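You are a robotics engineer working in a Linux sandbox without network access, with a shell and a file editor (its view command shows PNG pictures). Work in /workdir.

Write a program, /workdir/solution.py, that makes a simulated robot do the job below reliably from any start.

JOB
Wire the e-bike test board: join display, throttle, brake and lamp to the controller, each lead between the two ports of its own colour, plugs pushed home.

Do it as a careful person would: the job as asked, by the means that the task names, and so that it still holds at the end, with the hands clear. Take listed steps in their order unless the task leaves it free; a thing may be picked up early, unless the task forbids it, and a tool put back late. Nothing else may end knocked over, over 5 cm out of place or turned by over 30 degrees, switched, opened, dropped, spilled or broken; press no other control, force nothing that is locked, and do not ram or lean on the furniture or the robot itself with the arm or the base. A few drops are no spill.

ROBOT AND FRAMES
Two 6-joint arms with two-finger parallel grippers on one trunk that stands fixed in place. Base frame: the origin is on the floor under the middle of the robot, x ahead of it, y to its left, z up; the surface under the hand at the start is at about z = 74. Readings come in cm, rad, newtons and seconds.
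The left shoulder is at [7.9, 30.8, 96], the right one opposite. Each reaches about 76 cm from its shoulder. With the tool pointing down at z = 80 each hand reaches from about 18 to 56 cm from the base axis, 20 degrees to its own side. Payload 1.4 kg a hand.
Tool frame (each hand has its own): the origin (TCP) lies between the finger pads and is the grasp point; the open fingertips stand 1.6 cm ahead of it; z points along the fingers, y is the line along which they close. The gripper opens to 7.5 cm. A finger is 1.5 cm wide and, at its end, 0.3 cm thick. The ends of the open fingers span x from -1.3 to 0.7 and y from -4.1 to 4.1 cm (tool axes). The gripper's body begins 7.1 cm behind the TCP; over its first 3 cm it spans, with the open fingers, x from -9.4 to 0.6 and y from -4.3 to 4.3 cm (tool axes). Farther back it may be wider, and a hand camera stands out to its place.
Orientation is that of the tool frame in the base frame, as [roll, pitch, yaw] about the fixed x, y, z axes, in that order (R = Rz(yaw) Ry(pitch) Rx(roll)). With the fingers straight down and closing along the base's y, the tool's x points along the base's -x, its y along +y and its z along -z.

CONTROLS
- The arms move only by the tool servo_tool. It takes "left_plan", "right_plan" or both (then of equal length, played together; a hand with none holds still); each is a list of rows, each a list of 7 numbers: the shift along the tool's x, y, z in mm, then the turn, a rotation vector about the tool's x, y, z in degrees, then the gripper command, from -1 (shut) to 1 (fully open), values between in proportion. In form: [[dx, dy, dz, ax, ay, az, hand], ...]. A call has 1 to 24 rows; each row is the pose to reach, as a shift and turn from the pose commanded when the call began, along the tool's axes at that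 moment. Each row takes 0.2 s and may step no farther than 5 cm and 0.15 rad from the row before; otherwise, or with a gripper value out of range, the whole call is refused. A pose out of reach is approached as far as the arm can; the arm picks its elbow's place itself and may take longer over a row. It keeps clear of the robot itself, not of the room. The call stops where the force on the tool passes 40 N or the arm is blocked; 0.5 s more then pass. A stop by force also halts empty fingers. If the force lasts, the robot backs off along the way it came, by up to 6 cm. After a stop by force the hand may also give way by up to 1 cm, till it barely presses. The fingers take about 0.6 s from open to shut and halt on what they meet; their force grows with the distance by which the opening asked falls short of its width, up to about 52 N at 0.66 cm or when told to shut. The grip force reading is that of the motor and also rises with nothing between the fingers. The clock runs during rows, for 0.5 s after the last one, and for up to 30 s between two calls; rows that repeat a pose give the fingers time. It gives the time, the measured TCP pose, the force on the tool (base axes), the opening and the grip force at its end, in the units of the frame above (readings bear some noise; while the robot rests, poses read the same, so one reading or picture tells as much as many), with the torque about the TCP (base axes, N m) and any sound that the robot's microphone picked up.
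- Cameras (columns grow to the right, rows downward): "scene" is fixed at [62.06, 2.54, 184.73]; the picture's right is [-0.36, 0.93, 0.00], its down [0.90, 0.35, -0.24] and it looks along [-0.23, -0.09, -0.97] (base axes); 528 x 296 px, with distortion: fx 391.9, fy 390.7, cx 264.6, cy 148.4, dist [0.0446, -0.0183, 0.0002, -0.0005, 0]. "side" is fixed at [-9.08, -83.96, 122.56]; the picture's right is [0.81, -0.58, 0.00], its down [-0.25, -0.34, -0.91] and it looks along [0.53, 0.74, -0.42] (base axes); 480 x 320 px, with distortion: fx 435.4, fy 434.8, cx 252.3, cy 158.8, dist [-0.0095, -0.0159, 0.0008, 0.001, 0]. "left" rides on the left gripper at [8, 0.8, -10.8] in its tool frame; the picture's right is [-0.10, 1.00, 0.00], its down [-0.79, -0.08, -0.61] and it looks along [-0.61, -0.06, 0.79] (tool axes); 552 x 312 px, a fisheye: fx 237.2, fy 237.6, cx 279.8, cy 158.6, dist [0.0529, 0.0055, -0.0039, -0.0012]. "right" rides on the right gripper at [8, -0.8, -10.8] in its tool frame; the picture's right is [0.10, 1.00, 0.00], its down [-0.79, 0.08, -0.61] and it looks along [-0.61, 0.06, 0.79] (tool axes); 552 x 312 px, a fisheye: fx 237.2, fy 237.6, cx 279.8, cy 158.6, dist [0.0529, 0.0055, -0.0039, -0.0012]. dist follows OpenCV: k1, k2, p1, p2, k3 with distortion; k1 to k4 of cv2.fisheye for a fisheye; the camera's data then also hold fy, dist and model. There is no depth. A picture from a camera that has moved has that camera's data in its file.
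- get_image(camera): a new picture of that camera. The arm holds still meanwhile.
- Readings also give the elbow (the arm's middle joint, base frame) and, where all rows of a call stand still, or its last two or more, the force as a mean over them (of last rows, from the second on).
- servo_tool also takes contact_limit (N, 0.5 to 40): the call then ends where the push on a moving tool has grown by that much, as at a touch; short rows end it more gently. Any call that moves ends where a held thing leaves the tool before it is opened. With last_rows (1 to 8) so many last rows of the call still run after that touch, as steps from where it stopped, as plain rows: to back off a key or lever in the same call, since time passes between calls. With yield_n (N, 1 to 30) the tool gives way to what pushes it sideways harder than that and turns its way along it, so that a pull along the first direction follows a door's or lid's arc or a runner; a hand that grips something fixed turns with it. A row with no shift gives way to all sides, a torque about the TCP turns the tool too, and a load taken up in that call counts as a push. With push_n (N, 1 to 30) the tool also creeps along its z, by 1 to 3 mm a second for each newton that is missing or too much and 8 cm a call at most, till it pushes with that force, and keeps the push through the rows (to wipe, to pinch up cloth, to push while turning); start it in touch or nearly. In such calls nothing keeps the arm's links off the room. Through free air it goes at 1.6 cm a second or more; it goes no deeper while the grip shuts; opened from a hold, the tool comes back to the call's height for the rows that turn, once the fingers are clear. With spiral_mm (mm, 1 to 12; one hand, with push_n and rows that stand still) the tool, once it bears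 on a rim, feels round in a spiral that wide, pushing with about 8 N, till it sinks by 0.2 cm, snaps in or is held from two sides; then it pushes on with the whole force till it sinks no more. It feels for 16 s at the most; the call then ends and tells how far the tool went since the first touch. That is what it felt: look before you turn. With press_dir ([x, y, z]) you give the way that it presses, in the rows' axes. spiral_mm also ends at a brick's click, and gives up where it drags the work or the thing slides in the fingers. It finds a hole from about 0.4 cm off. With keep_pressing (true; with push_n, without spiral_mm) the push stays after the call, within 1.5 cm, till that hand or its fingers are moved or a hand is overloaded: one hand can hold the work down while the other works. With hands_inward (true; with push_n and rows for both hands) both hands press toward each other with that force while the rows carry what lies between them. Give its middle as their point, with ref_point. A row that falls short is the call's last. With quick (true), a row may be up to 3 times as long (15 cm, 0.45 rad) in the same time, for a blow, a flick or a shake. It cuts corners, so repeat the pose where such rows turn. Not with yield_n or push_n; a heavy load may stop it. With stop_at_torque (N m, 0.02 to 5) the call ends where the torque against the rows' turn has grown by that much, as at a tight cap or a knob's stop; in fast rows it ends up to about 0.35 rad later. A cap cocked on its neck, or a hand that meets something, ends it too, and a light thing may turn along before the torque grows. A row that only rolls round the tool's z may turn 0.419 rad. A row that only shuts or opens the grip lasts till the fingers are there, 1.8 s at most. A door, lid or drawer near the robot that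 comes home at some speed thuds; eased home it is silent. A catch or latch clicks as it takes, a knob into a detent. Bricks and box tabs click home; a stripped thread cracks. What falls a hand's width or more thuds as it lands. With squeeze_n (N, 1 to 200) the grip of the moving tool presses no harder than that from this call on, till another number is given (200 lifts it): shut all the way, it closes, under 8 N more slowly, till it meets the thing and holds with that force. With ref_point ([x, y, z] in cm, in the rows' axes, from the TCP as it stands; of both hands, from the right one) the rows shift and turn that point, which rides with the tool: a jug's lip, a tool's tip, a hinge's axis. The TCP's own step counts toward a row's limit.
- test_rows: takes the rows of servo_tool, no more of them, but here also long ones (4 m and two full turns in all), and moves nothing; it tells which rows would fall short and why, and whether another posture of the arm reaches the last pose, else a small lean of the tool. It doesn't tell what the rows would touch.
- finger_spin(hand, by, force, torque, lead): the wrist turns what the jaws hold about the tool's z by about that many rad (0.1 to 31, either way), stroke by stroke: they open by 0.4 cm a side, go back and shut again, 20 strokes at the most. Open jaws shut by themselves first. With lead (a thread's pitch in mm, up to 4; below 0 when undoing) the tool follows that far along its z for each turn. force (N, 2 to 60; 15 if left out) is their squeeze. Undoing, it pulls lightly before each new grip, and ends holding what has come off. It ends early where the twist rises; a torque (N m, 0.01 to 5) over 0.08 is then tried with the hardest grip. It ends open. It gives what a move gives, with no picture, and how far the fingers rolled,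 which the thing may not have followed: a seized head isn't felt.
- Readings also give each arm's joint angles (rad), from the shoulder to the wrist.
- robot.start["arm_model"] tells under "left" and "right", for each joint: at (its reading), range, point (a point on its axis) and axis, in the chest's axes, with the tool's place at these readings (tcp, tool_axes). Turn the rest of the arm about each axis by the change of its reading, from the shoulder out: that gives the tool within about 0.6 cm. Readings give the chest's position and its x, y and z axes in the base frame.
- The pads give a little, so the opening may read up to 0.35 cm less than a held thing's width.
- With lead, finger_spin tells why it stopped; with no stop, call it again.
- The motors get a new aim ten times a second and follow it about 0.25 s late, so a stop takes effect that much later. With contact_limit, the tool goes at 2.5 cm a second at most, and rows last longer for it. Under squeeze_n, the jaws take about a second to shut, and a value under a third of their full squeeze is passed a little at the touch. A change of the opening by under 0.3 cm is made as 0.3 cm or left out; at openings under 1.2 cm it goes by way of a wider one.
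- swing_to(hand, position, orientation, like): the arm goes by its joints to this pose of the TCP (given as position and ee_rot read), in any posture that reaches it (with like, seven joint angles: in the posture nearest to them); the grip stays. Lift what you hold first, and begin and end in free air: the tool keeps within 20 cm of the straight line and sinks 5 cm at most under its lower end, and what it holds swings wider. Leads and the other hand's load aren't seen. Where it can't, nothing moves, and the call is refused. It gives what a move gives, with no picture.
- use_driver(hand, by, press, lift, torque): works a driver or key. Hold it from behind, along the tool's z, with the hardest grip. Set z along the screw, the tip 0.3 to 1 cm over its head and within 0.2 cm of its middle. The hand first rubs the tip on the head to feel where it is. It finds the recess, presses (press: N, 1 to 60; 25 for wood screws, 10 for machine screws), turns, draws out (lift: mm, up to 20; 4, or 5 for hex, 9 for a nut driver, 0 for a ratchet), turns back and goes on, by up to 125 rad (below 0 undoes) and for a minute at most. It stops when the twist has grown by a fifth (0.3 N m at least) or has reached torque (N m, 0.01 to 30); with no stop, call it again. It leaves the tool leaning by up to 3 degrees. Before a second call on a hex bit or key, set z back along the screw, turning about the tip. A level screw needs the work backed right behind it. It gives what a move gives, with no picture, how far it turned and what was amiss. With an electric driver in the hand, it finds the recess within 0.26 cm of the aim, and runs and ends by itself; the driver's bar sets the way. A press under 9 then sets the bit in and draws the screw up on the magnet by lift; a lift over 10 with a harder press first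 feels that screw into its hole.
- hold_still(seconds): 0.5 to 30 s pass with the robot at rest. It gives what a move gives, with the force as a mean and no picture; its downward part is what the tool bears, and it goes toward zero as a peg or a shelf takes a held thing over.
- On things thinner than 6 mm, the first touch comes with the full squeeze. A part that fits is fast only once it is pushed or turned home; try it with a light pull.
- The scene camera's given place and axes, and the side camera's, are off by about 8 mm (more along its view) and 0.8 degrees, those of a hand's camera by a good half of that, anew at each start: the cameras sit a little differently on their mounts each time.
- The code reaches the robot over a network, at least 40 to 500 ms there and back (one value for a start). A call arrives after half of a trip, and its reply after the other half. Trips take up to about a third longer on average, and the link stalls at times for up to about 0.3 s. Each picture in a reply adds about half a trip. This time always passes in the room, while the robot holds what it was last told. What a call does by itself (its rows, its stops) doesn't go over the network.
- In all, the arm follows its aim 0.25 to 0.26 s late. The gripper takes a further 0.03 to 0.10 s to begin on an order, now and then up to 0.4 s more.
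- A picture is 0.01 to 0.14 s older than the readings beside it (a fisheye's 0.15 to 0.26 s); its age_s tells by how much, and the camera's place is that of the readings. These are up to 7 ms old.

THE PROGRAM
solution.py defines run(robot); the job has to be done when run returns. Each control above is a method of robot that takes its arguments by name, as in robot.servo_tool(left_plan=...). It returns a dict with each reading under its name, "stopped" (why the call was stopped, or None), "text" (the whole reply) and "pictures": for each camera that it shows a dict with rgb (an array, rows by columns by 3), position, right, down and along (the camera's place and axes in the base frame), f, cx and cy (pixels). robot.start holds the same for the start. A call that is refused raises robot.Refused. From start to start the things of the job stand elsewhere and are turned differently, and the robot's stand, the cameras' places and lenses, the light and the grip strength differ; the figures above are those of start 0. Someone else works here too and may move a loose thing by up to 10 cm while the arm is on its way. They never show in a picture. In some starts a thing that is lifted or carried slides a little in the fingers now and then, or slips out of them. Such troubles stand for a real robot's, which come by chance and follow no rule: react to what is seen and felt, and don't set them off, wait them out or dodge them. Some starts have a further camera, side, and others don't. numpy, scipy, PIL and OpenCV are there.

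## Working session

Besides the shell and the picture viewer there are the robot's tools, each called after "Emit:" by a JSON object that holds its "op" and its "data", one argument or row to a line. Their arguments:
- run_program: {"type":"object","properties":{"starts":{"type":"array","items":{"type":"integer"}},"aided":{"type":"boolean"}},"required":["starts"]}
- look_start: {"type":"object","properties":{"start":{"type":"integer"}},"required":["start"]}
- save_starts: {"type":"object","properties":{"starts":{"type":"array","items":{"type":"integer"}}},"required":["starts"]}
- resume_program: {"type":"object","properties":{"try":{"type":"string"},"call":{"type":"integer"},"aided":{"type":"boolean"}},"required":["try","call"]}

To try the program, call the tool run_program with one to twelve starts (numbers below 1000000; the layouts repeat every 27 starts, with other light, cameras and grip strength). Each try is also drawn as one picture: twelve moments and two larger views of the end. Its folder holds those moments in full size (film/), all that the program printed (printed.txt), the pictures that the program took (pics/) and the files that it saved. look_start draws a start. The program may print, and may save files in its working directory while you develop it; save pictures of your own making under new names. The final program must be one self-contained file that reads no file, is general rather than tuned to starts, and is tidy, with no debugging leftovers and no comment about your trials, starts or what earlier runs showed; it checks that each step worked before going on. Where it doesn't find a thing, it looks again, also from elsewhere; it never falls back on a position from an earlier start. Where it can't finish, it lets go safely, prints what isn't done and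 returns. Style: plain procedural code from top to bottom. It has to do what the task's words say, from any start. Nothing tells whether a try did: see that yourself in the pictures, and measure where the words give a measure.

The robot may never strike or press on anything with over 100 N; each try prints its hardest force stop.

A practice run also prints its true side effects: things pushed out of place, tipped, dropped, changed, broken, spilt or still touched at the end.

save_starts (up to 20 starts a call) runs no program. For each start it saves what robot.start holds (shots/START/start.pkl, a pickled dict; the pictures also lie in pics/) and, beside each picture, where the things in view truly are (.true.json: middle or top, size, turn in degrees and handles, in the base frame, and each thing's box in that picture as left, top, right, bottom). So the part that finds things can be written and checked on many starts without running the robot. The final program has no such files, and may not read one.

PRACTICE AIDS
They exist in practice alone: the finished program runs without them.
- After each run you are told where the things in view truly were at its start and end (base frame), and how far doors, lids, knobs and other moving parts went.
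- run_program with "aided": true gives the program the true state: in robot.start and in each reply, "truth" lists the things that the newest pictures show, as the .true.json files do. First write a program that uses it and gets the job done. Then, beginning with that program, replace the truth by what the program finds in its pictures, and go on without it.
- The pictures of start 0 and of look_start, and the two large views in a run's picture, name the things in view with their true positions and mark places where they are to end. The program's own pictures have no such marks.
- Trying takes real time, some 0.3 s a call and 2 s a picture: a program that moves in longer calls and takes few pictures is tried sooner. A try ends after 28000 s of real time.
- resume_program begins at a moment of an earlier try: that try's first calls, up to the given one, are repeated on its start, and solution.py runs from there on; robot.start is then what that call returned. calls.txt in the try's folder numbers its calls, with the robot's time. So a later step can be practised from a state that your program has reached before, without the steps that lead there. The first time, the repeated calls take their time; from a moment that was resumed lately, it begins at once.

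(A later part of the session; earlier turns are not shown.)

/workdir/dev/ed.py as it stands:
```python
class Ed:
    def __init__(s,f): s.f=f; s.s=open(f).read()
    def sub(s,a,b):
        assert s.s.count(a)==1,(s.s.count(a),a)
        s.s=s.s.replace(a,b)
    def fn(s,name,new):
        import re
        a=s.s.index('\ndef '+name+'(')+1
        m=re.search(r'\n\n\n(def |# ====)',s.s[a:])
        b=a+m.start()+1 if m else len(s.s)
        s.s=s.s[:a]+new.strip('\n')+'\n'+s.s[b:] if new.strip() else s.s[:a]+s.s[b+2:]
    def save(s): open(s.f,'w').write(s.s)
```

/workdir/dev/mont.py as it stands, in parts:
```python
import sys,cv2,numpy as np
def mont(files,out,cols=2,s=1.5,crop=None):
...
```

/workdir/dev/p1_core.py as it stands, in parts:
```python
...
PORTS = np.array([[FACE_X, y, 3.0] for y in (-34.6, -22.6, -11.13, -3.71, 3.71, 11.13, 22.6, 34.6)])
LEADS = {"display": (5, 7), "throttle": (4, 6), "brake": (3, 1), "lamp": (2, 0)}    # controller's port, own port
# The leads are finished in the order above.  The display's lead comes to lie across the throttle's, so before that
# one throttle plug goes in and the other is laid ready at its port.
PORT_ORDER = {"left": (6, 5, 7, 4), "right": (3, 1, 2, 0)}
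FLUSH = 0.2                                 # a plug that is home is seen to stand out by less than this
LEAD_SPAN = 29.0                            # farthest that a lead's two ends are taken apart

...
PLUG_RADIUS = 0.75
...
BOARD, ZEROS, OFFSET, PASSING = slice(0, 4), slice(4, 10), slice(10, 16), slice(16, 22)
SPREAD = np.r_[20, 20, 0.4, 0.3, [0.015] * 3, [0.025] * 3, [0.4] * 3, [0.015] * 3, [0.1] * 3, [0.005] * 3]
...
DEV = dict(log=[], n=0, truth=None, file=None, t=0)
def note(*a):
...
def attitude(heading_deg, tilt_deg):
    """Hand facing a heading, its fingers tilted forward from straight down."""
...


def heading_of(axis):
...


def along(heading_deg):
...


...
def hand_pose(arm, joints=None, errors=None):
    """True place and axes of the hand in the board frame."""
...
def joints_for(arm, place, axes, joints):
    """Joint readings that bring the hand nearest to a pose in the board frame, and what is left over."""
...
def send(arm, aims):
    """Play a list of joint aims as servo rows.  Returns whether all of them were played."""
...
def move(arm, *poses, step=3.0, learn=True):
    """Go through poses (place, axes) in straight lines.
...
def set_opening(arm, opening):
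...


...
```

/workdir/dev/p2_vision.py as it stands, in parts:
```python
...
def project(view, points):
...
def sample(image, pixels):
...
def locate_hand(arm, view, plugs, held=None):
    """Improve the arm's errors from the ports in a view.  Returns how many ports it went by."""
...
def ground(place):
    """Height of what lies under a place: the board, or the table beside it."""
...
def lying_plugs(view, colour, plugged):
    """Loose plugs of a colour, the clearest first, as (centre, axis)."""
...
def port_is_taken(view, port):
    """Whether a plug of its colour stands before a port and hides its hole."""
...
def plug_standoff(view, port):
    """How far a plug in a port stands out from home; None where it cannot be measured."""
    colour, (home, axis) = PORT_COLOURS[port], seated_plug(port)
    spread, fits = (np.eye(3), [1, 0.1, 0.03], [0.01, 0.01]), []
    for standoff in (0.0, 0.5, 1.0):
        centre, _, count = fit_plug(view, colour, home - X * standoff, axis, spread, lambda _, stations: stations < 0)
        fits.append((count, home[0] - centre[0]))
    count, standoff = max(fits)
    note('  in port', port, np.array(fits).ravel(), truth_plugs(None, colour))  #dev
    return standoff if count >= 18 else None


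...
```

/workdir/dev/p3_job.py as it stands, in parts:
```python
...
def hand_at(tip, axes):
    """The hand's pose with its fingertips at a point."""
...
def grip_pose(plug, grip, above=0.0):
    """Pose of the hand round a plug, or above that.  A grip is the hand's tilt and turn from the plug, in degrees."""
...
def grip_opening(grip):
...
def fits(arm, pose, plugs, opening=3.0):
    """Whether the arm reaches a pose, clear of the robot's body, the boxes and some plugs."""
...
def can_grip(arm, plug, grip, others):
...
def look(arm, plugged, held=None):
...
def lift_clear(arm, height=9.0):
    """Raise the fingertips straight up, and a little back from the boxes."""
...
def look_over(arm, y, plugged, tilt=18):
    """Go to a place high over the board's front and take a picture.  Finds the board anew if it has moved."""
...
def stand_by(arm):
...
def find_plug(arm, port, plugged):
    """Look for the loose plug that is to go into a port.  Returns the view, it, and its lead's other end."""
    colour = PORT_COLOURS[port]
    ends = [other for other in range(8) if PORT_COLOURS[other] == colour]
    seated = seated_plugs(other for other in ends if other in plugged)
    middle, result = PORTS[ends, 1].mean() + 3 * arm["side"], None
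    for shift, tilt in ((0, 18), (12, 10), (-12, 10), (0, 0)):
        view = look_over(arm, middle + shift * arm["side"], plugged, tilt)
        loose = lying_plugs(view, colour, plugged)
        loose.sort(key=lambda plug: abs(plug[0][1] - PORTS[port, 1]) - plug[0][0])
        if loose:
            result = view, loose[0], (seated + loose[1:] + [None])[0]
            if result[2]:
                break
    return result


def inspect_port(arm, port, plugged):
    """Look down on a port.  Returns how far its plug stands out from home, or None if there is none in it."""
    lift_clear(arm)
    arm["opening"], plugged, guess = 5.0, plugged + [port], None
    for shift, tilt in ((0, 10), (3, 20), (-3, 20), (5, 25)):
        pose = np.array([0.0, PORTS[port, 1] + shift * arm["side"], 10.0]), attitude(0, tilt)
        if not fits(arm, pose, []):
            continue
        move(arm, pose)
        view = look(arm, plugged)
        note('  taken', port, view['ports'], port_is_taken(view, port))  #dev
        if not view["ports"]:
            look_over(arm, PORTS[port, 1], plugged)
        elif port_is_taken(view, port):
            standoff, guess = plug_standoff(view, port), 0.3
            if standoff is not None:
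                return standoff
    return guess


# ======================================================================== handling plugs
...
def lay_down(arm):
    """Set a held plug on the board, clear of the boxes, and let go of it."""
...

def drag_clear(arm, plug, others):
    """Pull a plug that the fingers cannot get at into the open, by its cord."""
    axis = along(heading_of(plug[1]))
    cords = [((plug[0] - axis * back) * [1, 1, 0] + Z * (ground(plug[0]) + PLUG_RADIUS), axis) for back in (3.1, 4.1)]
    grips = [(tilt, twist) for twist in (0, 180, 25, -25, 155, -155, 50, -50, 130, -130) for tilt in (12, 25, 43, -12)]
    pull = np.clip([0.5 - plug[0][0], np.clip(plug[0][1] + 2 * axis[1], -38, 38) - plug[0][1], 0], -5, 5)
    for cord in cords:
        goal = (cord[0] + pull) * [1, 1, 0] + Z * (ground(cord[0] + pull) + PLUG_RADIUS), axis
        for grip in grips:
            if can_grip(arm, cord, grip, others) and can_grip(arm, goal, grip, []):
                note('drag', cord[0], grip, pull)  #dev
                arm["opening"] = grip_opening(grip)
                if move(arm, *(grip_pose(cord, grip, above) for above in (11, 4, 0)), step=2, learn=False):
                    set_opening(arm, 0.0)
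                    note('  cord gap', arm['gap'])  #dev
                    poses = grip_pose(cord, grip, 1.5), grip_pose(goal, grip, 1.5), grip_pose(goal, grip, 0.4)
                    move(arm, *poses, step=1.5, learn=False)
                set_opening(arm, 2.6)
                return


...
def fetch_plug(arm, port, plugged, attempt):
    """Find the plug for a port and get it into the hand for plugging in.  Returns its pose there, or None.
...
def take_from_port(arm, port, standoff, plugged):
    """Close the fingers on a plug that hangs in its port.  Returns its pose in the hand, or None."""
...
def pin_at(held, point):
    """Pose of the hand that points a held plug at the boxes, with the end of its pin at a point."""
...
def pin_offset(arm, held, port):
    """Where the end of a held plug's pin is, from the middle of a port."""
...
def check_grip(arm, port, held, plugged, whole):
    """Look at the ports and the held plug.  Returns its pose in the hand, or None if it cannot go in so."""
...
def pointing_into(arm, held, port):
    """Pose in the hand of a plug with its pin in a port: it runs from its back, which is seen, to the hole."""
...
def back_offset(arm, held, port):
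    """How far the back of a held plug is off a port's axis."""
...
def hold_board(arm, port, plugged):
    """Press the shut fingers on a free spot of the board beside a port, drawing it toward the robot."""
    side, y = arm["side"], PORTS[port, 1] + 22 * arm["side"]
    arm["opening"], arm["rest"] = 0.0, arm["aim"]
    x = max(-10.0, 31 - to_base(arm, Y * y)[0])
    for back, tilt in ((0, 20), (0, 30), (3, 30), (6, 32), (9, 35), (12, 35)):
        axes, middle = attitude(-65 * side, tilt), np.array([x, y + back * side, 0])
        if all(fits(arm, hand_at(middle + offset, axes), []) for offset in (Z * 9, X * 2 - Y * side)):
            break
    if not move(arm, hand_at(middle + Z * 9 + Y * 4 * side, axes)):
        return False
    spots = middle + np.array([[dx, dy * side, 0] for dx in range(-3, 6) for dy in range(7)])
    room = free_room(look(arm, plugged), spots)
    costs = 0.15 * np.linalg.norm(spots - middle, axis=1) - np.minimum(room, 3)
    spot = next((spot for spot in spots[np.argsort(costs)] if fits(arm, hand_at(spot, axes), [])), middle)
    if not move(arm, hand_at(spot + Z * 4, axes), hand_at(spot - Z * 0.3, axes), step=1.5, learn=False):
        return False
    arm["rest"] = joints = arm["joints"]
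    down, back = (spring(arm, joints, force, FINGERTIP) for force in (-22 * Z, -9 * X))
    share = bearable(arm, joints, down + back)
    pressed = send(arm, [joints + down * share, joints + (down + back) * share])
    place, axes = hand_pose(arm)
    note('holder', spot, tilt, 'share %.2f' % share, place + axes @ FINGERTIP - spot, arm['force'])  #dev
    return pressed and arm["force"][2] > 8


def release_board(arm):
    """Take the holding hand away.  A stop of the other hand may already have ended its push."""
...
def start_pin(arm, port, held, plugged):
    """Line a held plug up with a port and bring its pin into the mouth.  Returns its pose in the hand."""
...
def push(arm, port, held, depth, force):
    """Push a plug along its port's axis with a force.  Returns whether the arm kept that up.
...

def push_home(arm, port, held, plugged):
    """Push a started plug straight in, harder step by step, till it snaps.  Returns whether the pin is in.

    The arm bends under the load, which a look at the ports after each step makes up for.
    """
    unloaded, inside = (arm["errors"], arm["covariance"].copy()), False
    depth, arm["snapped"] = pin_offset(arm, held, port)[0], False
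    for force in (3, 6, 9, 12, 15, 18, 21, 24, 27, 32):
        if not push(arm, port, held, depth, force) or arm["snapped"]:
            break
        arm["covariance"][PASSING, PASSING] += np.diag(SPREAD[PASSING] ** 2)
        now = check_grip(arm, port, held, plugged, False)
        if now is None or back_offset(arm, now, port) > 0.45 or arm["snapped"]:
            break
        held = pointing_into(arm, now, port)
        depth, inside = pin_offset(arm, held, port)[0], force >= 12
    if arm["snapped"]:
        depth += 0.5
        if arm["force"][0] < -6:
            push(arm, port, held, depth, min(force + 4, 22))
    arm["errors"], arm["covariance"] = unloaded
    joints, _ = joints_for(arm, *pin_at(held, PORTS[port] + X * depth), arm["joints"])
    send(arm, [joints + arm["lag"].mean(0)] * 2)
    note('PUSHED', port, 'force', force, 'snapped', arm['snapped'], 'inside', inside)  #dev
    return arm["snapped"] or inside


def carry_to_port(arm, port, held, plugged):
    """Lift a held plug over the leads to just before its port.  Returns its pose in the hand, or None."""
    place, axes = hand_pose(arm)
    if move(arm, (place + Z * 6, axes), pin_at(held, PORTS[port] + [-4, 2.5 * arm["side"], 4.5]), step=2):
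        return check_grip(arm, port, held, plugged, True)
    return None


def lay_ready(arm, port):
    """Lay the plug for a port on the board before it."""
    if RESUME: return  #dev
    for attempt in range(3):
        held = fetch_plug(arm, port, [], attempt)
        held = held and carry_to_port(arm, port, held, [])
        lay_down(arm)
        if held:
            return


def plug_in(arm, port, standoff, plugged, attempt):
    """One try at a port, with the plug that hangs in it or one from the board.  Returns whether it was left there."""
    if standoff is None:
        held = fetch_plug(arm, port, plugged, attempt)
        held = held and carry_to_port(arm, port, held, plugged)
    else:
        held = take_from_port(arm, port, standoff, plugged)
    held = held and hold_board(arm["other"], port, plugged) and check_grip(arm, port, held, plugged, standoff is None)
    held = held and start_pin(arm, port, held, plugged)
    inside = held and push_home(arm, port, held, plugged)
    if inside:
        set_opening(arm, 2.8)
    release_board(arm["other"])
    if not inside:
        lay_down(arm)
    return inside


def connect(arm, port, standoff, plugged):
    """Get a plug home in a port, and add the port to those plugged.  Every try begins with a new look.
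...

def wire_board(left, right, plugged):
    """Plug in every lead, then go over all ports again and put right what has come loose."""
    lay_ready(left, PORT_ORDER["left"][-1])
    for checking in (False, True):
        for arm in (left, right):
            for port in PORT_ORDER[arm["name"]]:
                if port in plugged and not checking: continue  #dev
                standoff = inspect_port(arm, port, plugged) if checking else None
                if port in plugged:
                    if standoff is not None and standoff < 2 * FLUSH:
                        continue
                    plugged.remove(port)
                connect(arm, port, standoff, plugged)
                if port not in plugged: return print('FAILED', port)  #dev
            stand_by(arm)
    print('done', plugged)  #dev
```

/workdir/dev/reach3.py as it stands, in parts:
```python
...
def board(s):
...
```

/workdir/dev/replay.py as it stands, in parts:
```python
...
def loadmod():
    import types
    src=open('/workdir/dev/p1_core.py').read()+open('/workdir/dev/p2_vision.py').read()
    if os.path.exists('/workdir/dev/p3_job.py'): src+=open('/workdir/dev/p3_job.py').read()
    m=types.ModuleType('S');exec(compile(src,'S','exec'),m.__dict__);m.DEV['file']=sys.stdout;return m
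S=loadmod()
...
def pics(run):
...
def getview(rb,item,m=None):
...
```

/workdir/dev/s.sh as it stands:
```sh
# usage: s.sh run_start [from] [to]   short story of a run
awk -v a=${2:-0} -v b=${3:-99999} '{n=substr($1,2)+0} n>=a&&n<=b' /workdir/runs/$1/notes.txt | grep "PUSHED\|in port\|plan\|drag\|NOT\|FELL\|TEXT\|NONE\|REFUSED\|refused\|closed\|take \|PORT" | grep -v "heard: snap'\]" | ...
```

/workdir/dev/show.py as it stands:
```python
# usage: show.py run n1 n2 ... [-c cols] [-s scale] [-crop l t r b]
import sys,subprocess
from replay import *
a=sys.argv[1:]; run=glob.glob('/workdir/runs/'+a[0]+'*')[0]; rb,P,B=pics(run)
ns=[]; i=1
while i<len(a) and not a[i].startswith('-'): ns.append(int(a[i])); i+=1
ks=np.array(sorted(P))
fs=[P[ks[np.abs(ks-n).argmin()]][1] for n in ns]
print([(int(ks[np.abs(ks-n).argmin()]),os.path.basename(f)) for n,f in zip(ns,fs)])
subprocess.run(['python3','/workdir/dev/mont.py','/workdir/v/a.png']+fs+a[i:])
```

```bash
cd /workdir/dev; cat > _a.py <<'EOF'
from ed import Ed
e = Ed('p1_core.py')
e.sub('''# The leads are finished in the order above.  The display's lead comes to lie across the throttle's, so before that
# one throttle plug goes in and the other is laid ready at its port.
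PORT_ORDER = {"left": (6, 5, 7, 4), "right": (3, 1, 2, 0)}
''', '''# The leads are finished in the order above.  The display's lead comes to lie across the throttle's, so before that
# one throttle plug goes in and the other is laid ready at its port.
PORT_ORDER = {"left": (6, 5, 7, 4), "right": (3, 1, 2, 0)}
LAY_READY_AFTER = {6: 4}
''')
e.save()

e = Ed('p2_vision.py')
e.sub('''    """How far a plug in a port stands out from home; None where it cannot be measured."""''',
      '''    """The number of edge points seen of a plug in a port, and how far it stands out from home."""''')
e.sub('''    count, standoff = max(fits)
''', '')
e.sub('''    return standoff if count >= 18 else None
''', '''    return max(fits)


def trace_cord(view, colour, plug):
    """Places along a plug's cord, each as the centre and axis of a plug that would lie there."""
    mask = cv2.GaussianBlur(np.float32(view["masks"][colour]), (0, 0), 1.5)
    heading, point = heading_of(plug[1]), plug[0] - plug[1] * 3.1
    places = []
    for _ in range(10):
        point[2] = ground(point) + 0.25
        places.append((point + Z * (PLUG_RADIUS - 0.25), along(heading)))
        headings = heading + np.arange(-40, 41, 5)
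        lines = np.array([point - np.outer(np.linspace(0.8, 2.4, 5), along(each)) for each in headings])
        scores = sample(mask, project(view, lines)).mean(1)
        if scores.max() < 0.25:
            break
        heading = headings[scores.argmax()]
        point = point - along(heading)
    return places
''')
e.save()

e = Ed('p3_job.py')
e.sub('''    middle, result = PORTS[ends, 1].mean() + 3 * arm["side"], None
''', '''    middle, result = PORTS[ends, 1].mean() + 3 * arm["side"], None
    # Of two plugs side by side the one nearer to the boxes goes to the controller, or the cord would cross itself.
    nearer = 1 if any(port == pair[0] for pair in LEADS.values()) else -1
''')
e.sub("abs(plug[0][1] - PORTS[port, 1]) - plug[0][0])", "abs(plug[0][1] - PORTS[port, 1]) - nearer * plug[0][0])")
e.fn('inspect_port', '''def inspect_port(arm, port, plugged):
    """Look down on a port.  Returns how far its plug stands out from home, or None if there is none in it."""
    lift_clear(arm)
    arm["opening"], plugged, readings = 5.0, plugged + [port], []
    for shift, tilt in ((0, 10), (4, 10), (-3, 16), (3, 20)):
        pose = np.array([0.0, PORTS[port, 1] + shift * arm["side"], 10.0]), attitude(0, tilt)
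        if not fits(arm, pose, []):
            continue
        move(arm, pose)
        view = look(arm, plugged)
        note('  taken', port, view['ports'], port_is_taken(view, port))  #dev
        if not view["ports"]:
            look_over(arm, PORTS[port, 1], plugged)
        elif port_is_taken(view, port):
            count, standoff = plug_standoff(view, port)
            if count >= 18:
                return standoff
            readings.append(standoff if count >= 10 else 2 * FLUSH)
    return np.median(readings) if readings else None
''')
e.fn('drag_clear', '''def drag_clear(arm, view, colour, plug, others):
    """Pull a plug that the fingers cannot get at into the open, by its cord."""
    grips = [(tilt, twist) for twist in (0, 180, 25, -25, 155, -155, 50, -50, 130, -130) for tilt in (12, 25, 43, -12)]
    pull = np.clip([0.5 - plug[0][0], np.clip(plug[0][1] + 2 * plug[1][1], -38, 38) - plug[0][1], 0], -5, 5)
    for cord in trace_cord(view, colour, plug):
        goal = (cord[0] + pull) * [1, 1, 0] + Z * (ground(cord[0] + pull) + PLUG_RADIUS), cord[1]
        for grip in grips:
            if can_grip(arm, cord, grip, others) and can_grip(arm, goal, grip, []):
                note('drag', cord[0], grip, pull)  #dev
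                arm["opening"] = grip_opening(grip)
                if move(arm, *(grip_pose(cord, grip, above) for above in (11, 4, 1, 0.4, 0)), step=2, learn=False):
                    set_opening(arm, 0.0)
                    note('  cord gap', arm['gap'])  #dev
                    poses = grip_pose(cord, grip, 1.5), grip_pose(goal, grip, 1.5), grip_pose(goal, grip, 0.4)
                    move(arm, *poses, step=1.5, learn=False)
                set_opening(arm, 2.6)
                return
''')
e.sub("drag_clear(arm, plug, others)\n", "drag_clear(arm, view, colour, plug, others)\n")
e.sub('''    if not move(arm, hand_at(spot + Z * 4, axes), hand_at(spot - Z * 0.3, axes), step=1.5, learn=False):
''', '''    if not move(arm, *(hand_at(spot + Z * z, axes) for z in (4, 1, 0.6, 0.3, 0, -0.3)), step=1.5, learn=False):
''')
e.fn('push_home', '''def push_home(arm, port, held, plugged):
    """Push a started plug straight in, harder step by step.  Returns whether it snapped, by ear or by eye.

    The arm bends under the load, which a look at the ports after each step makes up for.
    """
    unloaded = arm["errors"], arm["covariance"].copy()
    depth = start = pin_offset(arm, held, port)[0]
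    for force in (3, 6, 9, 12, 15, 18, 21, 24, 27, 32):
        if not push(arm, port, held, depth, force) or arm["snapped"]:
            break
        arm["covariance"][PASSING, PASSING] += np.diag(SPREAD[PASSING] ** 2)
        now = check_grip(arm, port, held, plugged, False)
        if now is None or back_offset(arm, now, port) > 0.45:
            break
        held = pointing_into(arm, now, port)
        reached = pin_offset(arm, held, port)[0]
        arm["snapped"] |= force >= 9 and reached > max(depth + 0.33, 0.5)
        beside_hole = force >= 12 and reached < min(start + 0.1, 0.25)
        if arm["snapped"] or beside_hole:
            break
        depth = reached
    if arm["snapped"]:
        depth += 0.5
        if arm["force"][0] < -6:
            push(arm, port, held, depth, min(force + 4, 22))
    arm["errors"], arm["covariance"] = unloaded
    joints, _ = joints_for(arm, *pin_at(held, PORTS[port] + X * depth), arm["joints"])
    send(arm, [joints + arm["lag"].mean(0)] * 2)
    note('PUSHED', port, 'force', force, 'snapped', arm['snapped'], 'depth %.2f' % depth)  #dev
    return arm["snapped"]


def stays_in(arm, port, held):
    """Draw a held plug lightly back from a port.  Returns whether the port keeps hold of it."""
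    if pin_offset(arm, held, port)[0] < -1:
        return False
    move(arm, pin_at(held, PORTS[port] - X * 1.5), step=1, learn=False)
    note('PULLED', pin_offset(arm, held, port), arm['force'])  #dev
    if pin_offset(arm, held, port)[0] < 0:
        return False
    send(arm, [arm["joints"] + arm["lag"].mean(0)] * 2)
    return True


def insert_plug(arm, port, held, plugged, whole):
    """Have the board held and push a plug in.  Returns whether it is fast there; only then the fingers let go."""
    arm["snapped"] = False
    seen = hold_board(arm["other"], port, plugged) and check_grip(arm, port, held, plugged, whole)
    started = seen and start_pin(arm, port, seen, plugged)
    fast = (started and push_home(arm, port, started, plugged)) or stays_in(arm, port, started or held)
    if fast:
        set_opening(arm, 2.8)
    release_board(arm["other"])
    return fast
''')
e.fn('lay_ready', '''def lay_ready(arm, port, plugged):
    """Lay the plug for a port on the board before it."""
    for attempt in range(3):
        note('=== PORT', port, 'ready')  #dev
        held = fetch_plug(arm, port, plugged, attempt)
        place, axes = hand_pose(arm)
        carried = held and move(arm, (place + Z * 6, axes), pin_at(held, PORTS[port] + [-5, 0, 4.5]), step=2)
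        lay_down(arm)
        if carried:
            return
''')
e.fn('plug_in', '''def plug_in(arm, port, standoff, plugged, attempt):
    """One try at a port, with the plug that hangs in it or one from the board.  Returns whether it was left there."""
    if standoff is None:
        held = fetch_plug(arm, port, plugged, attempt)
    else:
        held = take_from_port(arm, port, standoff, plugged)
        if held and insert_plug(arm, port, held, plugged, False):
            return True
    for _ in range(3):
        held = held and carry_to_port(arm, port, held, plugged)
        if held and insert_plug(arm, port, held, plugged, True):
            return True
    lay_down(arm)
    return False
''')
e.fn('wire_board', '''def wire_board(left, right, plugged):
    """Plug in every lead, then go over all ports again and put right what has come loose."""
    for checking in (False, True):
        for arm in (left, right):
            for port in PORT_ORDER[arm["name"]]:
                if port in plugged and not checking: continue  #dev
                standoff = inspect_port(arm, port, plugged) if checking else None
                if port in plugged:
                    if standoff is not None and standoff < 1.5 * FLUSH:
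                        continue
                    plugged.remove(port)
                connect(arm, port, standoff, plugged)
                if port not in plugged: return print('FAILED', port)  #dev
                if port in LAY_READY_AFTER and not checking:
                    lay_ready(arm, LAY_READY_AFTER[port], plugged)
            stand_by(arm)
    print('done', plugged)  #dev
''')
e.save()
EOF
python3 _a.py && sh b.sh "tries=6"; sed -i 's/PUSHED\\|in port/PUSHED\\|PULLED\\|in port/' s.sh
cat > _t.py <<'EOF'
from replay import *
rb,P,B=pics('/workdir/runs/027_start10'); a,v=getview(rb,P[329]); S.DEV['file']=open('/dev/null','w')
S.locate_hand(a,v,[]); pl=S.lying_plugs(v,'red',[6,5,7,4,3]); print(pl)
for c in S.trace_cord(v,'red',pl[0]): print(c[0], round(S.heading_of(c[1])), [g for g in [(t,w) for w in (0,180,25,-25,50,-50) for t in (12,25,43)] if S.can_grip(a,c,g,[])][:3])
EOF
python3 _t.py
```

```text
[(array([  7.72, -22.22,   0.75]), array([ 0.09, -1.  ,  0.  ]))]
[  7.44 -19.14   0.75] -85 []
[  7.43 -18.14   0.75] -90 []
[  7.08 -17.2    0.75] -70 []
[  6.5  -16.38   0.75] -55 [(43, 50)]
[  5.79 -15.68   0.75] -45 [(43, 0), (43, 25), (43, 50)]
[  5.02 -15.04   0.75] -40 [(43, 0), (25, 25), (43, 25)]
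[  4.15 -14.55   0.75] -30 [(25, 0), (43, 0), (25, 25)]
[  3.21 -14.21   0.75] -20 [(25, 0), (43, 0), (25, 25)]
[  2.27 -13.87   0.75] -20 [(12, 0), (25, 0), (43, 0)]
[  1.29 -13.71   0.75] -10 [(12, 0), (25, 0), (43, 0)]
```

Emit:
{"op": "run_program", "data": {
  "starts": [5,6,10,18,21,25],
  "aided": true
}}

```text
start 5: the program ran to its end; ended at 1308 s after 801 calls; force stops 1, the hardest at 40 N; side effects: none; picture: runs/028_start5/film.png
truly, at the start (base frame, cm): green lead middle [39.4, 20.8, 75.5]; green plug middle [42.6, 31.2, 75.9], turned 0.0 degrees; green plug middle [36.1, 31.2, 75.9], turned 0.0 degrees; yellow lead middle [39.5, -1.7, 75.5]; yellow plug middle [42.7, 8.7, 75.9], turned 0.0 degrees; yellow plug middle [36.2, 8.7, 75.9], turned 0.0 degrees; red lead middle [39.7, -17.7, 75.5]; red plug middle [43.0, -28.0, 75.9], turned -180.0 degrees; red plug middle [36.5, -28.0, 75.9], turned -180.0 degrees; blue lead middle [39.8, -40.1, 75.5]; blue plug middle [43.1, -50.5, 75.9], turned -180.0 degrees; blue plug middle [36.6, -50.5, 75.9], turned -180.0 degrees; e-bike test board middle [38.9, -9.6, 81.9], turned -90.0 degrees; derailleur leaflet middle [68.9, -33.0, 87.3], turned -90.0 degrees
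truly, at the end (base frame, cm): green lead middle [39.5, 12.7, 77.0]; green plug middle [45.6, 1.5, 78.2], turned -89.0 degrees; green plug middle [45.5, 24.9, 78.2], turned -89.0 degrees; yellow lead middle [43.0, 0.5, 76.9]; yellow plug middle [45.5, 12.8, 78.1], turned -87.0 degrees; yellow plug middle [45.6, -5.9, 78.1], turned -97.0 degrees; red lead middle [38.1, -21.6, 77.6]; red plug middle [45.7, -13.3, 78.2], turned -89.0 degrees; red plug middle [45.8, -32.1, 78.2], turned 90.0 degrees; blue lead middle [39.4, -32.3, 77.1]; blue plug middle [45.7, -20.7, 78.2], turned -89.0 degrees; blue plug middle [45.9, -44.1, 78.2], turned -90.0 degrees; e-bike test board middle [38.8, -9.6, 81.9], turned -90.0 degrees; carton leaflet middle [68.9, 13.0, 87.3], turned -90.0 degrees; derailleur leaflet middle [68.9, -33.0, 87.3], turned -90.0 degrees
FAILED 4

start 6: the program ran to its end; ended at 736 s after 465 calls; force stops 0; side effects: none; picture: runs/028_start6/film.png
truly, at the start (base frame, cm): green lead middle [47.8, 35.6, 75.5]; green plug middle [50.9, 46.0, 75.9], turned 1.0 degrees; green plug middle [44.4, 45.9, 75.9], turned 1.0 degrees; yellow lead middle [48.1, 13.1, 75.5]; yellow plug middle [51.2, 23.6, 75.9], turned 1.0 degrees; yellow plug middle [44.7, 23.5, 75.9], turned 1.0 degrees; red lead middle [48.4, -2.9, 75.5]; red plug middle [51.8, -13.2, 75.9], turned -179.0 degrees; red plug middle [45.3, -13.3, 75.9], turned -179.0 degrees; blue lead middle [48.7, -25.3, 75.5]; blue plug middle [52.1, -35.7, 75.9], turned -179.0 degrees; blue plug middle [45.6, -35.8, 75.9], turned -179.0 degrees; e-bike test board middle [47.5, 5.1, 81.9], turned -89.0 degrees
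truly, at the end (base frame, cm): green lead middle [47.7, 28.0, 77.4]; green plug middle [54.1, 16.4, 78.2], turned -90.0 degrees; green plug middle [53.8, 39.7, 78.2], turned -88.0 degrees; yellow lead middle [44.8, 18.2, 76.4]; yellow plug middle [54.2, 9.0, 78.2], turned -90.0 degrees; yellow plug middle [53.9, 27.7, 78.1], turned -88.0 degrees; red lead middle [46.3, -7.5, 77.6]; red plug middle [54.4, 1.5, 78.2], turned -88.0 degrees; red plug middle [54.6, -17.2, 78.2], turned -91.0 degrees; blue lead middle [48.4, -17.7, 77.3]; blue plug middle [54.5, -5.9, 78.2], turned -88.0 degrees; blue plug middle [54.8, -29.3, 78.2], turned -87.0 degrees; e-bike test board middle [47.4, 5.1, 81.9], turned -89.0 degrees; derailleur leaflet middle [78.9, -18.0, 87.3], turned -90.0 degrees; carton leaflet middle [78.9, 28.0, 87.3], turned -90.0 degrees
done [6, 5, 7, 4, 3, 1, 2, 0]

start 10: the program ran to its end; ended at 418 s after 268 calls; force stops 0; side effects: none; picture: runs/028_start10/film.png
truly, at the start (base frame, cm): green lead middle [48.3, 24.8, 75.5]; green plug middle [51.9, 35.2, 75.9], turned -2.0 degrees; green plug middle [45.4, 35.4, 75.9], turned -2.0 degrees; yellow lead middle [47.6, 2.4, 75.5]; yellow plug middle [51.2, 12.7, 75.9], turned -2.0 degrees; yellow plug middle [44.7, 12.9, 75.9], turned -2.0 degrees; red lead middle [47.1, -13.6, 75.5]; red plug middle [50.0, -24.1, 75.9], turned 178.0 degrees; red plug middle [43.5, -23.9, 75.9], turned 178.0 degrees; blue lead middle [46.4, -36.0, 75.5]; blue plug middle [49.3, -46.6, 75.9], turned 178.0 degrees; blue plug middle [42.8, -46.4, 75.9], turned 178.0 degrees; e-bike test board middle [46.6, -5.6, 81.9], turned -92.0 degrees
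truly, at the end (base frame, cm): green lead middle [48.3, 24.8, 75.5]; green plug middle [51.9, 35.2, 75.9], turned -2.0 degrees; green plug middle [45.4, 35.4, 75.9], turned -2.0 degrees; yellow lead middle [42.5, 14.9, 76.2]; yellow plug middle [51.1, 13.3, 75.9], turned -71.0 degrees; yellow plug middle [54.2, 16.7, 78.1], turned -90.0 degrees; red lead middle [47.1, -13.6, 75.5]; red plug middle [50.0, -24.1, 75.9], turned 178.0 degrees; red plug middle [43.5, -23.9, 75.9], turned 178.0 degrees; blue lead middle [46.4, -36.1, 75.5]; blue plug middle [49.3, -46.6, 75.9], turned 178.0 degrees; blue plug middle [42.8, -46.4, 75.9], turned 178.0 degrees; e-bike test board middle [46.6, -5.6, 81.9], turned -92.0 degrees; carton leaflet middle [78.9, 18.0, 87.3], turned -90.0 degrees
FAILED 6

start 18: the program ran to its end; ended at 689 s after 480 calls; force stops 0; side effects: none; picture: runs/028_start18/film.png
truly, at the start (base frame, cm): green lead middle [40.5, 20.7, 75.5]; green plug middle [44.1, 30.9, 75.9], turned -2.0 degrees; green plug middle [37.6, 31.2, 75.9], turned -2.0 degrees; yellow lead middle [39.5, -1.8, 75.5]; yellow plug middle [43.2, 8.5, 75.9], turned -2.0 degrees; yellow plug middle [36.7, 8.7, 75.9], turned -2.0 degrees; red lead middle [38.8, -17.8, 75.5]; red plug middle [41.6, -28.2, 75.9], turned 178.0 degrees; red plug middle [35.1, -28.0, 75.9], turned 178.0 degrees; blue lead middle [37.9, -40.2, 75.5]; blue plug middle [40.7, -50.7, 75.9], turned 178.0 degrees; blue plug middle [34.2, -50.4, 75.9], turned 178.0 degrees; e-bike test board middle [38.4, -9.7, 81.9], turned -92.0 degrees; derailleur leaflet middle [68.9, -33.0, 87.3], turned -90.0 degrees; carton leaflet middle [68.9, 13.0, 87.3], turned -90.0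 degrees
truly, at the end (base frame, cm): green lead middle [39.9, 13.2, 77.3]; green plug middle [45.7, 1.1, 78.2], turned -94.0 degrees; green plug middle [46.7, 24.4, 78.2], turned -91.0 degrees; yellow lead middle [36.5, 3.3, 76.5]; yellow plug middle [45.4, -6.3, 78.2], turned -93.0 degrees; yellow plug middle [46.2, 12.4, 78.1], turned -91.0 degrees; red lead middle [36.7, -21.6, 77.6]; red plug middle [45.1, -13.8, 78.2], turned -92.0 degrees; red plug middle [44.3, -32.5, 78.2], turned 87.0 degrees; blue lead middle [38.0, -32.5, 77.3]; blue plug middle [44.8, -21.1, 78.2], turned -92.0 degrees; blue plug middle [43.7, -44.6, 78.3], turned -94.0 degrees; e-bike test board middle [38.4, -9.7, 81.9], turned -92.0 degrees; carton leaflet middle [68.9, 13.0, 87.3], turned -90.0 degrees; derailleur leaflet middle [68.9, -33.0, 87.3], turned -90.0 degrees
done [6, 5, 7, 4, 3, 1, 2, 0]

start 21: the program ran to its end; ended at 1110 s after 651 calls; force stops 0; side effects: none; picture: runs/028_start21/film.png
truly, at the start (base frame, cm): green lead middle [37.2, 31.6, 75.5]; green plug middle [40.0, 42.2, 75.9], turned 3.0 degrees; green plug middle [33.5, 41.9, 75.9], turned 3.0 degrees; yellow lead middle [38.3, 9.2, 75.5]; yellow plug middle [41.0, 19.7, 75.9], turned 3.0 degrees; yellow plug middle [34.5, 19.4, 75.9], turned 3.0 degrees; red lead middle [39.1, -6.8, 75.5]; red plug middle [42.8, -17.0, 75.9], turned -177.0 degrees; red plug middle [36.3, -17.3, 75.9], turned -177.0 degrees; blue lead middle [40.1, -29.2, 75.5]; blue plug middle [43.8, -39.4, 75.9], turned -177.0 degrees; blue plug middle [37.3, -39.7, 75.9], turned -177.0 degrees; e-bike test board middle [37.9, 1.2, 81.9], turned -87.0 degrees; derailleur leaflet middle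 [68.9, -23.0, 87.3], turned -90.0 degrees
truly, at the end (base frame, cm): green lead middle [37.7, 24.1, 77.6]; green plug middle [44.2, 12.6, 78.2], turned -89.0 degrees; green plug middle [43.1, 35.9, 78.2], turned -88.0 degrees; yellow lead middle [34.8, 14.0, 76.5]; yellow plug middle [44.5, 5.2, 78.2], turned -88.0 degrees; yellow plug middle [43.6, 23.9, 78.1], turned -84.0 degrees; red lead middle [36.8, -10.8, 77.5]; red plug middle [44.9, -2.3, 78.2], turned -86.0 degrees; red plug middle [45.7, -21.0, 78.2], turned 91.0 degrees; blue lead middle [39.5, -21.6, 77.2]; blue plug middle [45.2, -9.6, 78.2], turned -87.0 degrees; blue plug middle [46.3, -33.0, 78.2], turned -88.0 degrees; e-bike test board middle [37.8, 1.1, 81.9], turned -87.0 degrees; derailleur leaflet middle [68.9, -23.0, 87.3], turned -90.0 degrees
done [6, 5, 7, 4, 3, 1, 2, 0]

start 25: the program ran to its end; ended at 684 s after 436 calls; force stops 0; side effects: none; picture: runs/028_start25/film.png
truly, at the start (base frame, cm): green lead middle [45.6, 34.8, 75.5]; green plug middle [49.8, 44.9, 75.9], turned -5.0 degrees; green plug middle [43.3, 45.5, 75.9], turned -5.0 degrees; yellow lead middle [43.7, 12.4, 75.5]; yellow plug middle [47.8, 22.5, 75.9], turned -5.0 degrees; yellow plug middle [41.3, 23.0, 75.9], turned -5.0 degrees; red lead middle [42.3, -3.5, 75.5]; red plug middle [44.6, -14.1, 75.9], turned 175.0 degrees; red plug middle [38.1, -13.6, 75.9], turned 175.0 degrees; blue lead middle [40.3, -25.9, 75.5]; blue plug middle [42.6, -36.5, 75.9], turned 175.0 degrees; blue plug middle [36.2, -36.0, 75.9], turned 175.0 degrees; e-bike test board middle [42.2, 4.5, 81.9], turned -95.0 degrees
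truly, at the end (base frame, cm): green lead middle [44.7, 27.4, 77.4]; green plug middle [50.0, 15.0, 78.2], turned -96.0 degrees; green plug middle [52.0, 38.3, 78.2], turned -94.0 degrees; yellow lead middle [40.9, 17.8, 76.4]; yellow plug middle [49.3, 7.6, 78.2], turned -95.0 degrees; yellow plug middle [50.9, 26.3, 78.1], turned -94.0 degrees; red lead middle [40.4, -7.3, 77.5]; red plug middle [48.7, 0.2, 78.2], turned -94.0 degrees; red plug middle [47.0, -18.5, 78.2], turned 84.0 degrees; blue lead middle [40.6, -18.2, 77.0]; blue plug middle [48.0, -7.1, 78.2], turned -95.0 degrees; blue plug middle [46.0, -30.5, 78.2], turned -93.0 degrees; e-bike test board middle [42.2, 4.5, 81.9], turned -95.0 degrees; carton leaflet middle [73.9, 28.0, 87.3], turned -90.0 degrees
done [6, 5, 7, 4, 3, 1, 2, 0]
```

```bash
cd /workdir; cat > dev/q.sh <<'EOF'
# usage: q.sh run_start [from] [to]   only the attempts that were not plain successes
sh /workdir/dev/s.sh $1 $2 $3 | sed 's/take (\([^[]*\)) \[/take \1 [/g; s/\[((\[[^]]*\]), (\([^)]*\)))\]/\1/g; s/closed \([0-9.]*\) \[[^]]*\]/closed \1/g; s/ 0.75\]/]/g; s/, 0. \]/]/g; s/in port \([0-9]\) \[\([0-9]*\). \([^ ]*\)[^]]*\]/in\1 \2 \3/g; s/\[\([0-9]*\) [0-9]*\] /#\1 /g; s/=== PORT/P/; s/PUSHED [0-9] force/F/g; s/snapped //g; s/  */ /g' | grep -v "^#[0-9]* P [0-9] None #[0-9]* take [^#]*#[0-9]* closed [^#]*#[0-9]* F [0-9]* True [^#]*#[0-9]* in[0-9] [0-9]* -\?0.\(0[0-9]\?\)\? *$" | cut -c1-${4:-420}
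EOF
for s in 5 10 21; do echo "== $s"; sh dev/q.sh 028_start$s; done
```

```text
== 5

#20 P 6 None #22 plan (12, 180) [ 1.5 13.43] 50 cost -0.6 4 #24 take 12, 180 [-2.48 18.43] [0., 1., 0.] #28 closed 1.37 
#80 P 4 ready #82 plan (12, 180) [ 2. 14.12] 50 cost 2.2 4 #84 take 12, 180 [-8.3 17.12] [-0.69, 0.73] #88 closed 1.33 
#92 P 4 ready #98 take 43, (0.0) [ 1.12 14.27] [0.65, 0.76] #102 closed 1.3 
#208 P 4 None #212 take 43, (-0.0) [0.74 5.93] [ 0.96, -0.21, 0.18] #214 take 43, (-0.0) [0.53 6.04 0.99] [ 0.97, -0.21, 0.15] #218 closed 1.3 #245 F 12 True depth 0.63 #253 in4 11 0.73 #255 in4 14 0.37 #259 in4 9 0.28 
#259 P 4 0.4 #269 FELL SHORT left [4.76 3.27 3.46] [2.76 3.78 3.64] #289 TEXT ['stopped in row 5 (left hand): the force on the tool passed its limit at 40 N #290 F 32 False depth 1.21 #291 FELL SHORT left [5. 3.73 3.23] [2.45 3.79 3.69] #291 PULLED [ 1.08 0.08 -0.25] [ 8.9 -3.3 -7.7] #300 in4 11 0.15 #304 in4 6 0.38 #306 in4 10 0.33 
#451 P 0 None #455 take 43, (-0.0) [ -3.15 -38.55] [ 0.17, -0.99] #459 closed 1.3 #490 F 21 True depth 1.44 #498 in0 30 -0.01 #501 in6 21 0.06 #503 in5 29 -0.1 #505 in7 29 -0.04 #507 in port 4 [ 8. 0.62 11. 0.63 8. 0.31] #509 in4 11 0.25 #511 in4 3 0.45 #513 in4 5 0.37 
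#513 P 4 0.4 #545 F 32 False depth 0.62 #546 FELL SHORT left [5.11 3.61 3.37] [3.06 3.76 3.5 ] #546 PULLED [ 0.57 -0.04 0.05] [ 7.2 -1.7 0.9] #555 in4 11 -0.01 #557 in4 12 0.32 #559 in port 4 [ 9. 0.36 13. 0.53 11. 0.46] #561 in4 9 0.3 
#561 P 4 0.4671209998481281 #593 F 32 False depth 0.95 #594 FELL SHORT left [4.87 3.59 3.4 ] [2.56 3.78 3.77] #594 PULLED [ 0.83 -0.09 -0.22] [10.7 -3.1 -6.6] #603 in4 11 0.13 #605 in4 7 0.29 #607 in4 9 0.37 #609 in4 12 0.47 
#609 P 4 0.4 #641 F 32 False depth 0.60 #642 PULLED [ 0.46 0. -0.08] [ 7.1 -0.3 -5.7] #651 in port 4 [ 3. 0.55 3. 0.56 10. 0.67] #653 in4 8 0.29 #655 in4 13 0.1 #657 in4 10 0.3 
#657 P 4 0.26881852141874757 #689 F 32 False depth 0.51 #690 PULLED [ 0.44 -0.05 0.02] [ 6.8 -2.2 0. ] #699 in4 12 0.54 #701 in4 6 0.31 #703 in port 4 [ 9. 0.07 13. -0.1 0. 1. ] #705 in4 10 0.28 
#705 P 4 0.2780204466242962 #737 F 32 False depth 0.43 #738 PULLED [0.45 0.01 0. ] [ 6.7 -0.6 -5.7] #747 in4 14 0.51 #749 in4 12 0.23 #751 in4 13 0.62 #753 in4 15 0.43 
#753 P 4 0.46976861829899486 #785 F 32 False depth 0.64 #786 FELL SHORT left [5. 3.62 3.43] [2.98 3.76 3.58] #786 PULLED [ 0.54 -0.06 0.03] [ 7.7 -1. 0.1] #795 in4 13 0.52 #797 in4 11 0.17 #799 in port 4 [ 8. 0.35 10. 0.4 10. 0.4 ] #801 in4 9 0.35 
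== 10

#18 P 6 None #22 take 43, (-20.0) [-2.43 18.45] [0.01, 1. ] #26 closed 1.3 #64 TEXT ['stopped in row 5 (left hand): the arm was blocked #65 F 32 False depth 0.87 #66 FELL SHORT left [ 5.41 22.39 3.5 ] [ 3.19 22.68 3.58] #66 PULLED [ 0.74 -0.26 0.18] [ 11.3 -1.5 -10.5] #75 in6 35 0.11 
#75 P 6 0.10960948559761619 #85 FELL SHORT left [ 5.76 22.53 3.44] [ 3.67 22.66 3.66] #103 TEXT ['stopped in row 4 (left hand): the arm was blocked #104 F 27 False depth 0.86 #105 FELL SHORT left [ 5.75 22.61 3.35] [ 3.57 22.66 3.63] #105 PULLED [ 0.72 -0.03 -0.02] [11.8 -1.5 -9.9] #114 in6 34 0.19 
#114 P 6 0.19215665015798855 #142 TEXT ['stopped in row 4 (left hand): the arm was blocked #143 F 27 False depth 0.68 #144 FELL SHORT left [ 5.93 22.61 3.57] [ 3.8 22.65 3.78] #144 PULLED [ 0.68 -0.05 0.01] [ 10.8 -2.3 -10.3] #153 in6 35 0.16 
#153 P 6 0.16345034614042042 #179 TEXT ['stopped in row 3 (left hand): the arm was blocked #180 F 24 False depth 0.56 #181 FELL SHORT left [ 5.96 22.63 3.65] [ 3.85 22.64 3.76] #181 PULLED [ 0.66 -0.01 0.1 ] [10.7 -2.5 -8.8] #190 in6 35 0.17 
#190 P 6 0.1758488871181738 #218 TEXT ['stopped in row 4 (left hand): the arm was blocked #219 F 27 False depth 0.79 #220 FELL SHORT left [ 5.8 22.63 3.61] [ 3.55 22.66 3.76] #220 PULLED [ 0.79 -0.01 0.1 ] [13.3 -2.3 -9.8] #229 in6 35 0.17 
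#229 P 6 0.17075238535426873 #239 FELL SHORT left [ 5.69 22.37 3.58] [ 3.68 22.66 3.74] #257 TEXT ['stopped in row 4 (left hand): the arm was blocked #258 F 27 False depth 0.77 #259 FELL SHORT left [ 5.79 22.65 3.56] [ 3.59 22.66 3.71] #259 PULLED [0.74 0.01 0.09] [11. -2.4 -9.1] #268 in6 33 0.18 
== 21

#18 P 6 None #22 take 43, (-24.0) [-2.42 18.45] [0.02, 1. ] #26 closed 1.28 #62 TEXT ['heard: snap', 'stopped in row 5 (left hand): the arm was blocked #63 F 27 True depth 1.06 #71 in6 34 0.03 
#71 P 4 ready #76 take 43, (0.0) [ 3.64 19.19] [0.95, 0.31] #80 closed 1.28 
#133 P 7 None #137 take 43, (0.0) [-2.95 37.1] [0.25, 0.97] #141 closed 1.28 #177 TEXT ['stopped in row 5 (left hand): the arm was blocked #178 F 27 False depth 0.71 #179 PULLED [-0.4 0.15 0.65] [ 1.7 -0.2 -1.8] #219 TEXT ['stopped in row 5 (left hand): the arm was blocked #220 F 27 False depth 0.66 #221 PULLED [-0.94 -0.27 0.11] [ 1.3 0.3 -2.3] #261 TEXT ['stopped in row 4 (left hand): the arm was blocked #262 F 27 
#269 P 7 None #275 take 43, (0.0) [ 1.17 34.89] [0.98, 0.19] #279 closed 1.28 #313 TEXT ['stopped in row 4 (left hand): the arm was blocked #314 F 27 False depth 0.62 #315 PULLED [-0.88 -0.01 0.27] [-0.7 0.1 0.3] #355 TEXT ['stopped in row 4 (left hand): the arm was blocked #356 F 27 False depth 0.68 #357 PULLED [-0.63 0.08 0.44] [ 0. -0.2 -2.1] #397 TEXT ['heard: snap', 'stopped in row 5 (left hand): the arm was blo
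#453 P 3 None #457 take 43, (12.0) [ 4.18 -18.45] [ 0.01, -1. ] #461 closed 1.36 #467 TEXT ["left hand out of reach, : row 4 (row 4: the arm would meet the robot's body; short by 0.6 cm and 0.017 rad)" #486 F 12 True depth 1.02 #490 FELL SHORT left [-6.04 18.82 11.91] [-7.92 19.54 10.49] #495 in3 32 -0.02 
#542 P 2 None #546 take 43, (-0.0) [ 4.18 -40.97] [ 0.01, -1. ] #550 closed 1.36 #556 TEXT ["left hand out of reach, : row 3 (row 3: the arm would meet the robot's body; short by 0.4 cm and 0.017 rad)" #576 F 12 True depth 1.24 #580 FELL SHORT left [-7.81 9.48 12.27] [-9.55 10.71 10.47] #585 in2 31 -0.02 
#585 P 0 None #589 take 43, (-0.0) [ -3.3 -37.87] [ 0.25, -0.97] #593 closed 1.28 #623 F 15 True depth 1.53 #631 in0 31 -0.06 #634 in6 33 0.11 #636 in5 31 -0.03 #638 in7 30 0.06 #640 in4 34 0.06 #643 in3 27 0.01 #645 in1 31 0.03 #648 in2 33 -0.03 #650 in0 30 -0.01 
```

```bash
cd /workdir; for s in 6 18 25; do echo "== $s"; sh dev/q.sh 028_start$s 0 9999 260 | head -8; done; cd dev; python3 pp.py 028_start10 028_start21 | head -12; python3 show.py 028_start5 22 34 82 210 253 255 -c 3 -s 1.15
```

```text
== 6

#67 P 4 ready #71 take 43, (0.0) [ 3.73 19.08] [0.93, 0.36] #75 closed 1.29 
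#173 P 4 None #177 take 43, (-0.0) [1.14 3.78] [ 0.77, -0.64] #181 closed 1.35 #206 F 12 False depth -0.17 #207 PULLED [-1.73 -0. -0.67] [-1.9 0.9 -1.5] #245 F 24 True depth 0.86 #253 in4 28 0.01 
#394 P 0 None #398 take 43, (-0.0) [ -3.46 -37.1] [ 0.27, -0.96] #402 closed 1.29 #435 F 24 True depth 1.06 #443 in0 28 0.02 #446 in6 27 0.17 #448 in5 29 -0.06 #450 in7 30 -0. #452 in4 28 0.02 #455 in3 15 -0.02 #457 in3 15 0.02 #459 in1 22 -0. #462 in2 19 -0.0
== 18

#74 P 4 ready #78 take 43, (0.0) [ 3.57 19.09] [0.95, 0.3 ] #82 closed 1.29 
#85 P 5 None #90 take 43, (0.0) [ 4.1 40.97] [0., 1., 0.] #94 closed 1.39 #100 TEXT ["right hand out of reach, : row 5 (row 5: the arm would meet the robot's body; short by 1.5 cm and 0.052 rad) #125 F 21 True depth 0.99 #134 in5 30 -0.03 
#183 P 4 None #187 take 43, (-0.0) [0.97 3.79] [ 0.77, -0.64] #191 closed 1.36 #197 TEXT ["right hand out of reach, : row 4 (row 4: the arm would meet the robot's body; short by 0.8 cm and 0.035 rad) #218 F 12 False depth -0.21 #219 PULLED [-1.76 0.04 -0.59] [
#407 P 0 None #411 take 43, (-0.0) [ -3.16 -37.96] [ 0.18, -0.98] #415 closed 1.29 #453 F 32 True depth 1.90 #461 in0 33 -0.05 #464 in6 30 0.09 #466 in5 28 -0.05 #468 in7 28 -0.01 #470 in4 22 0.07 #473 in3 26 -0.02 #475 in1 29 -0.02 #477 in2 33 -0.03 #479 in0 
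== 25

#62 P 4 ready #66 take 43, (0.0) [ 3.78 19.2] [0.95, 0.3 ] #70 closed 1.29 
#260 P 1 None #262 plan (12, 180) [ 0.5 -15.07] -60 cost -1.1 4 #264 take 12, 180 [ -4.29 -18.07] [-0.09, -1. ] #268 closed 1.29 
#363 P 0 None #367 take 43, (-0.0) [ -3.15 -38.53] [ 0.18, -0.98] #371 closed 1.29 #409 F 27 True depth 1.21 #417 in0 33 -0.03 #420 in6 32 0.13 #422 in5 30 -0.06 #424 in7 29 -0.01 #426 in4 32 0.02 #429 in3 18 -0. #431 in1 24 0.02 #433 in2 24 -0.04 #435 in0 34 
28_10 6 b 0.07 -0.03 0.10 t 0.03 | 11 26 34 39 70 80 80 80 80 | 32 F
28_10 6 b 0.80 -0.06 -0.16 t 0.83 | -1 0 0 6 5 5 6 6 | 27 F
28_10 6 b 0.70 -0.05 -0.16 t 0.83 | 0 -2 -2 -6 -3 -2 -2 -2 | 27 F
28_10 6 b 0.61 -0.04 -0.12 t 0.83 | -1 -4 -3 1 1 2 -5 | 24 F
28_10 6 b 0.74 -0.05 -0.17 t 0.83 | 1 0 1 3 5 5 5 5 | 27 F
28_10 6 b 0.71 -0.06 -0.16 t 0.83 | 1 1 1 2 6 6 7 6 | 27 F
28_21 6 b 0.08 -0.02 0.03 t 0.12 | 3 7 9 15 19 24 25 48 | 27 T
28_21 5 b 0.20 0.01 -0.01 t 0.08 | 7 17 29 35 42 46 | 21 T
28_21 7 b 0.31 -0.04 0.06 t 0.09 | -1 6 22 22 32 29 37 40 | 27 F
28_21 7 b 0.27 0.03 -0.01 t 0.09 | 12 25 31 37 46 41 41 39 | 27 F
28_21 7 b 0.26 -0.01 0.07 t 0.09 | 3 32 37 51 60 56 64 62 | 27 F
28_21 7 b 0.13 0.01 -0.03 t 0.09 | 6 19 21 32 38 49 49 49 | 27 F
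[(22, '028_left.png'), (35, '046_left.png'), (82, '104_left.png'), (210, '248_left.png'), (253, '294_left.png'), (255, '296_left.png')]
```

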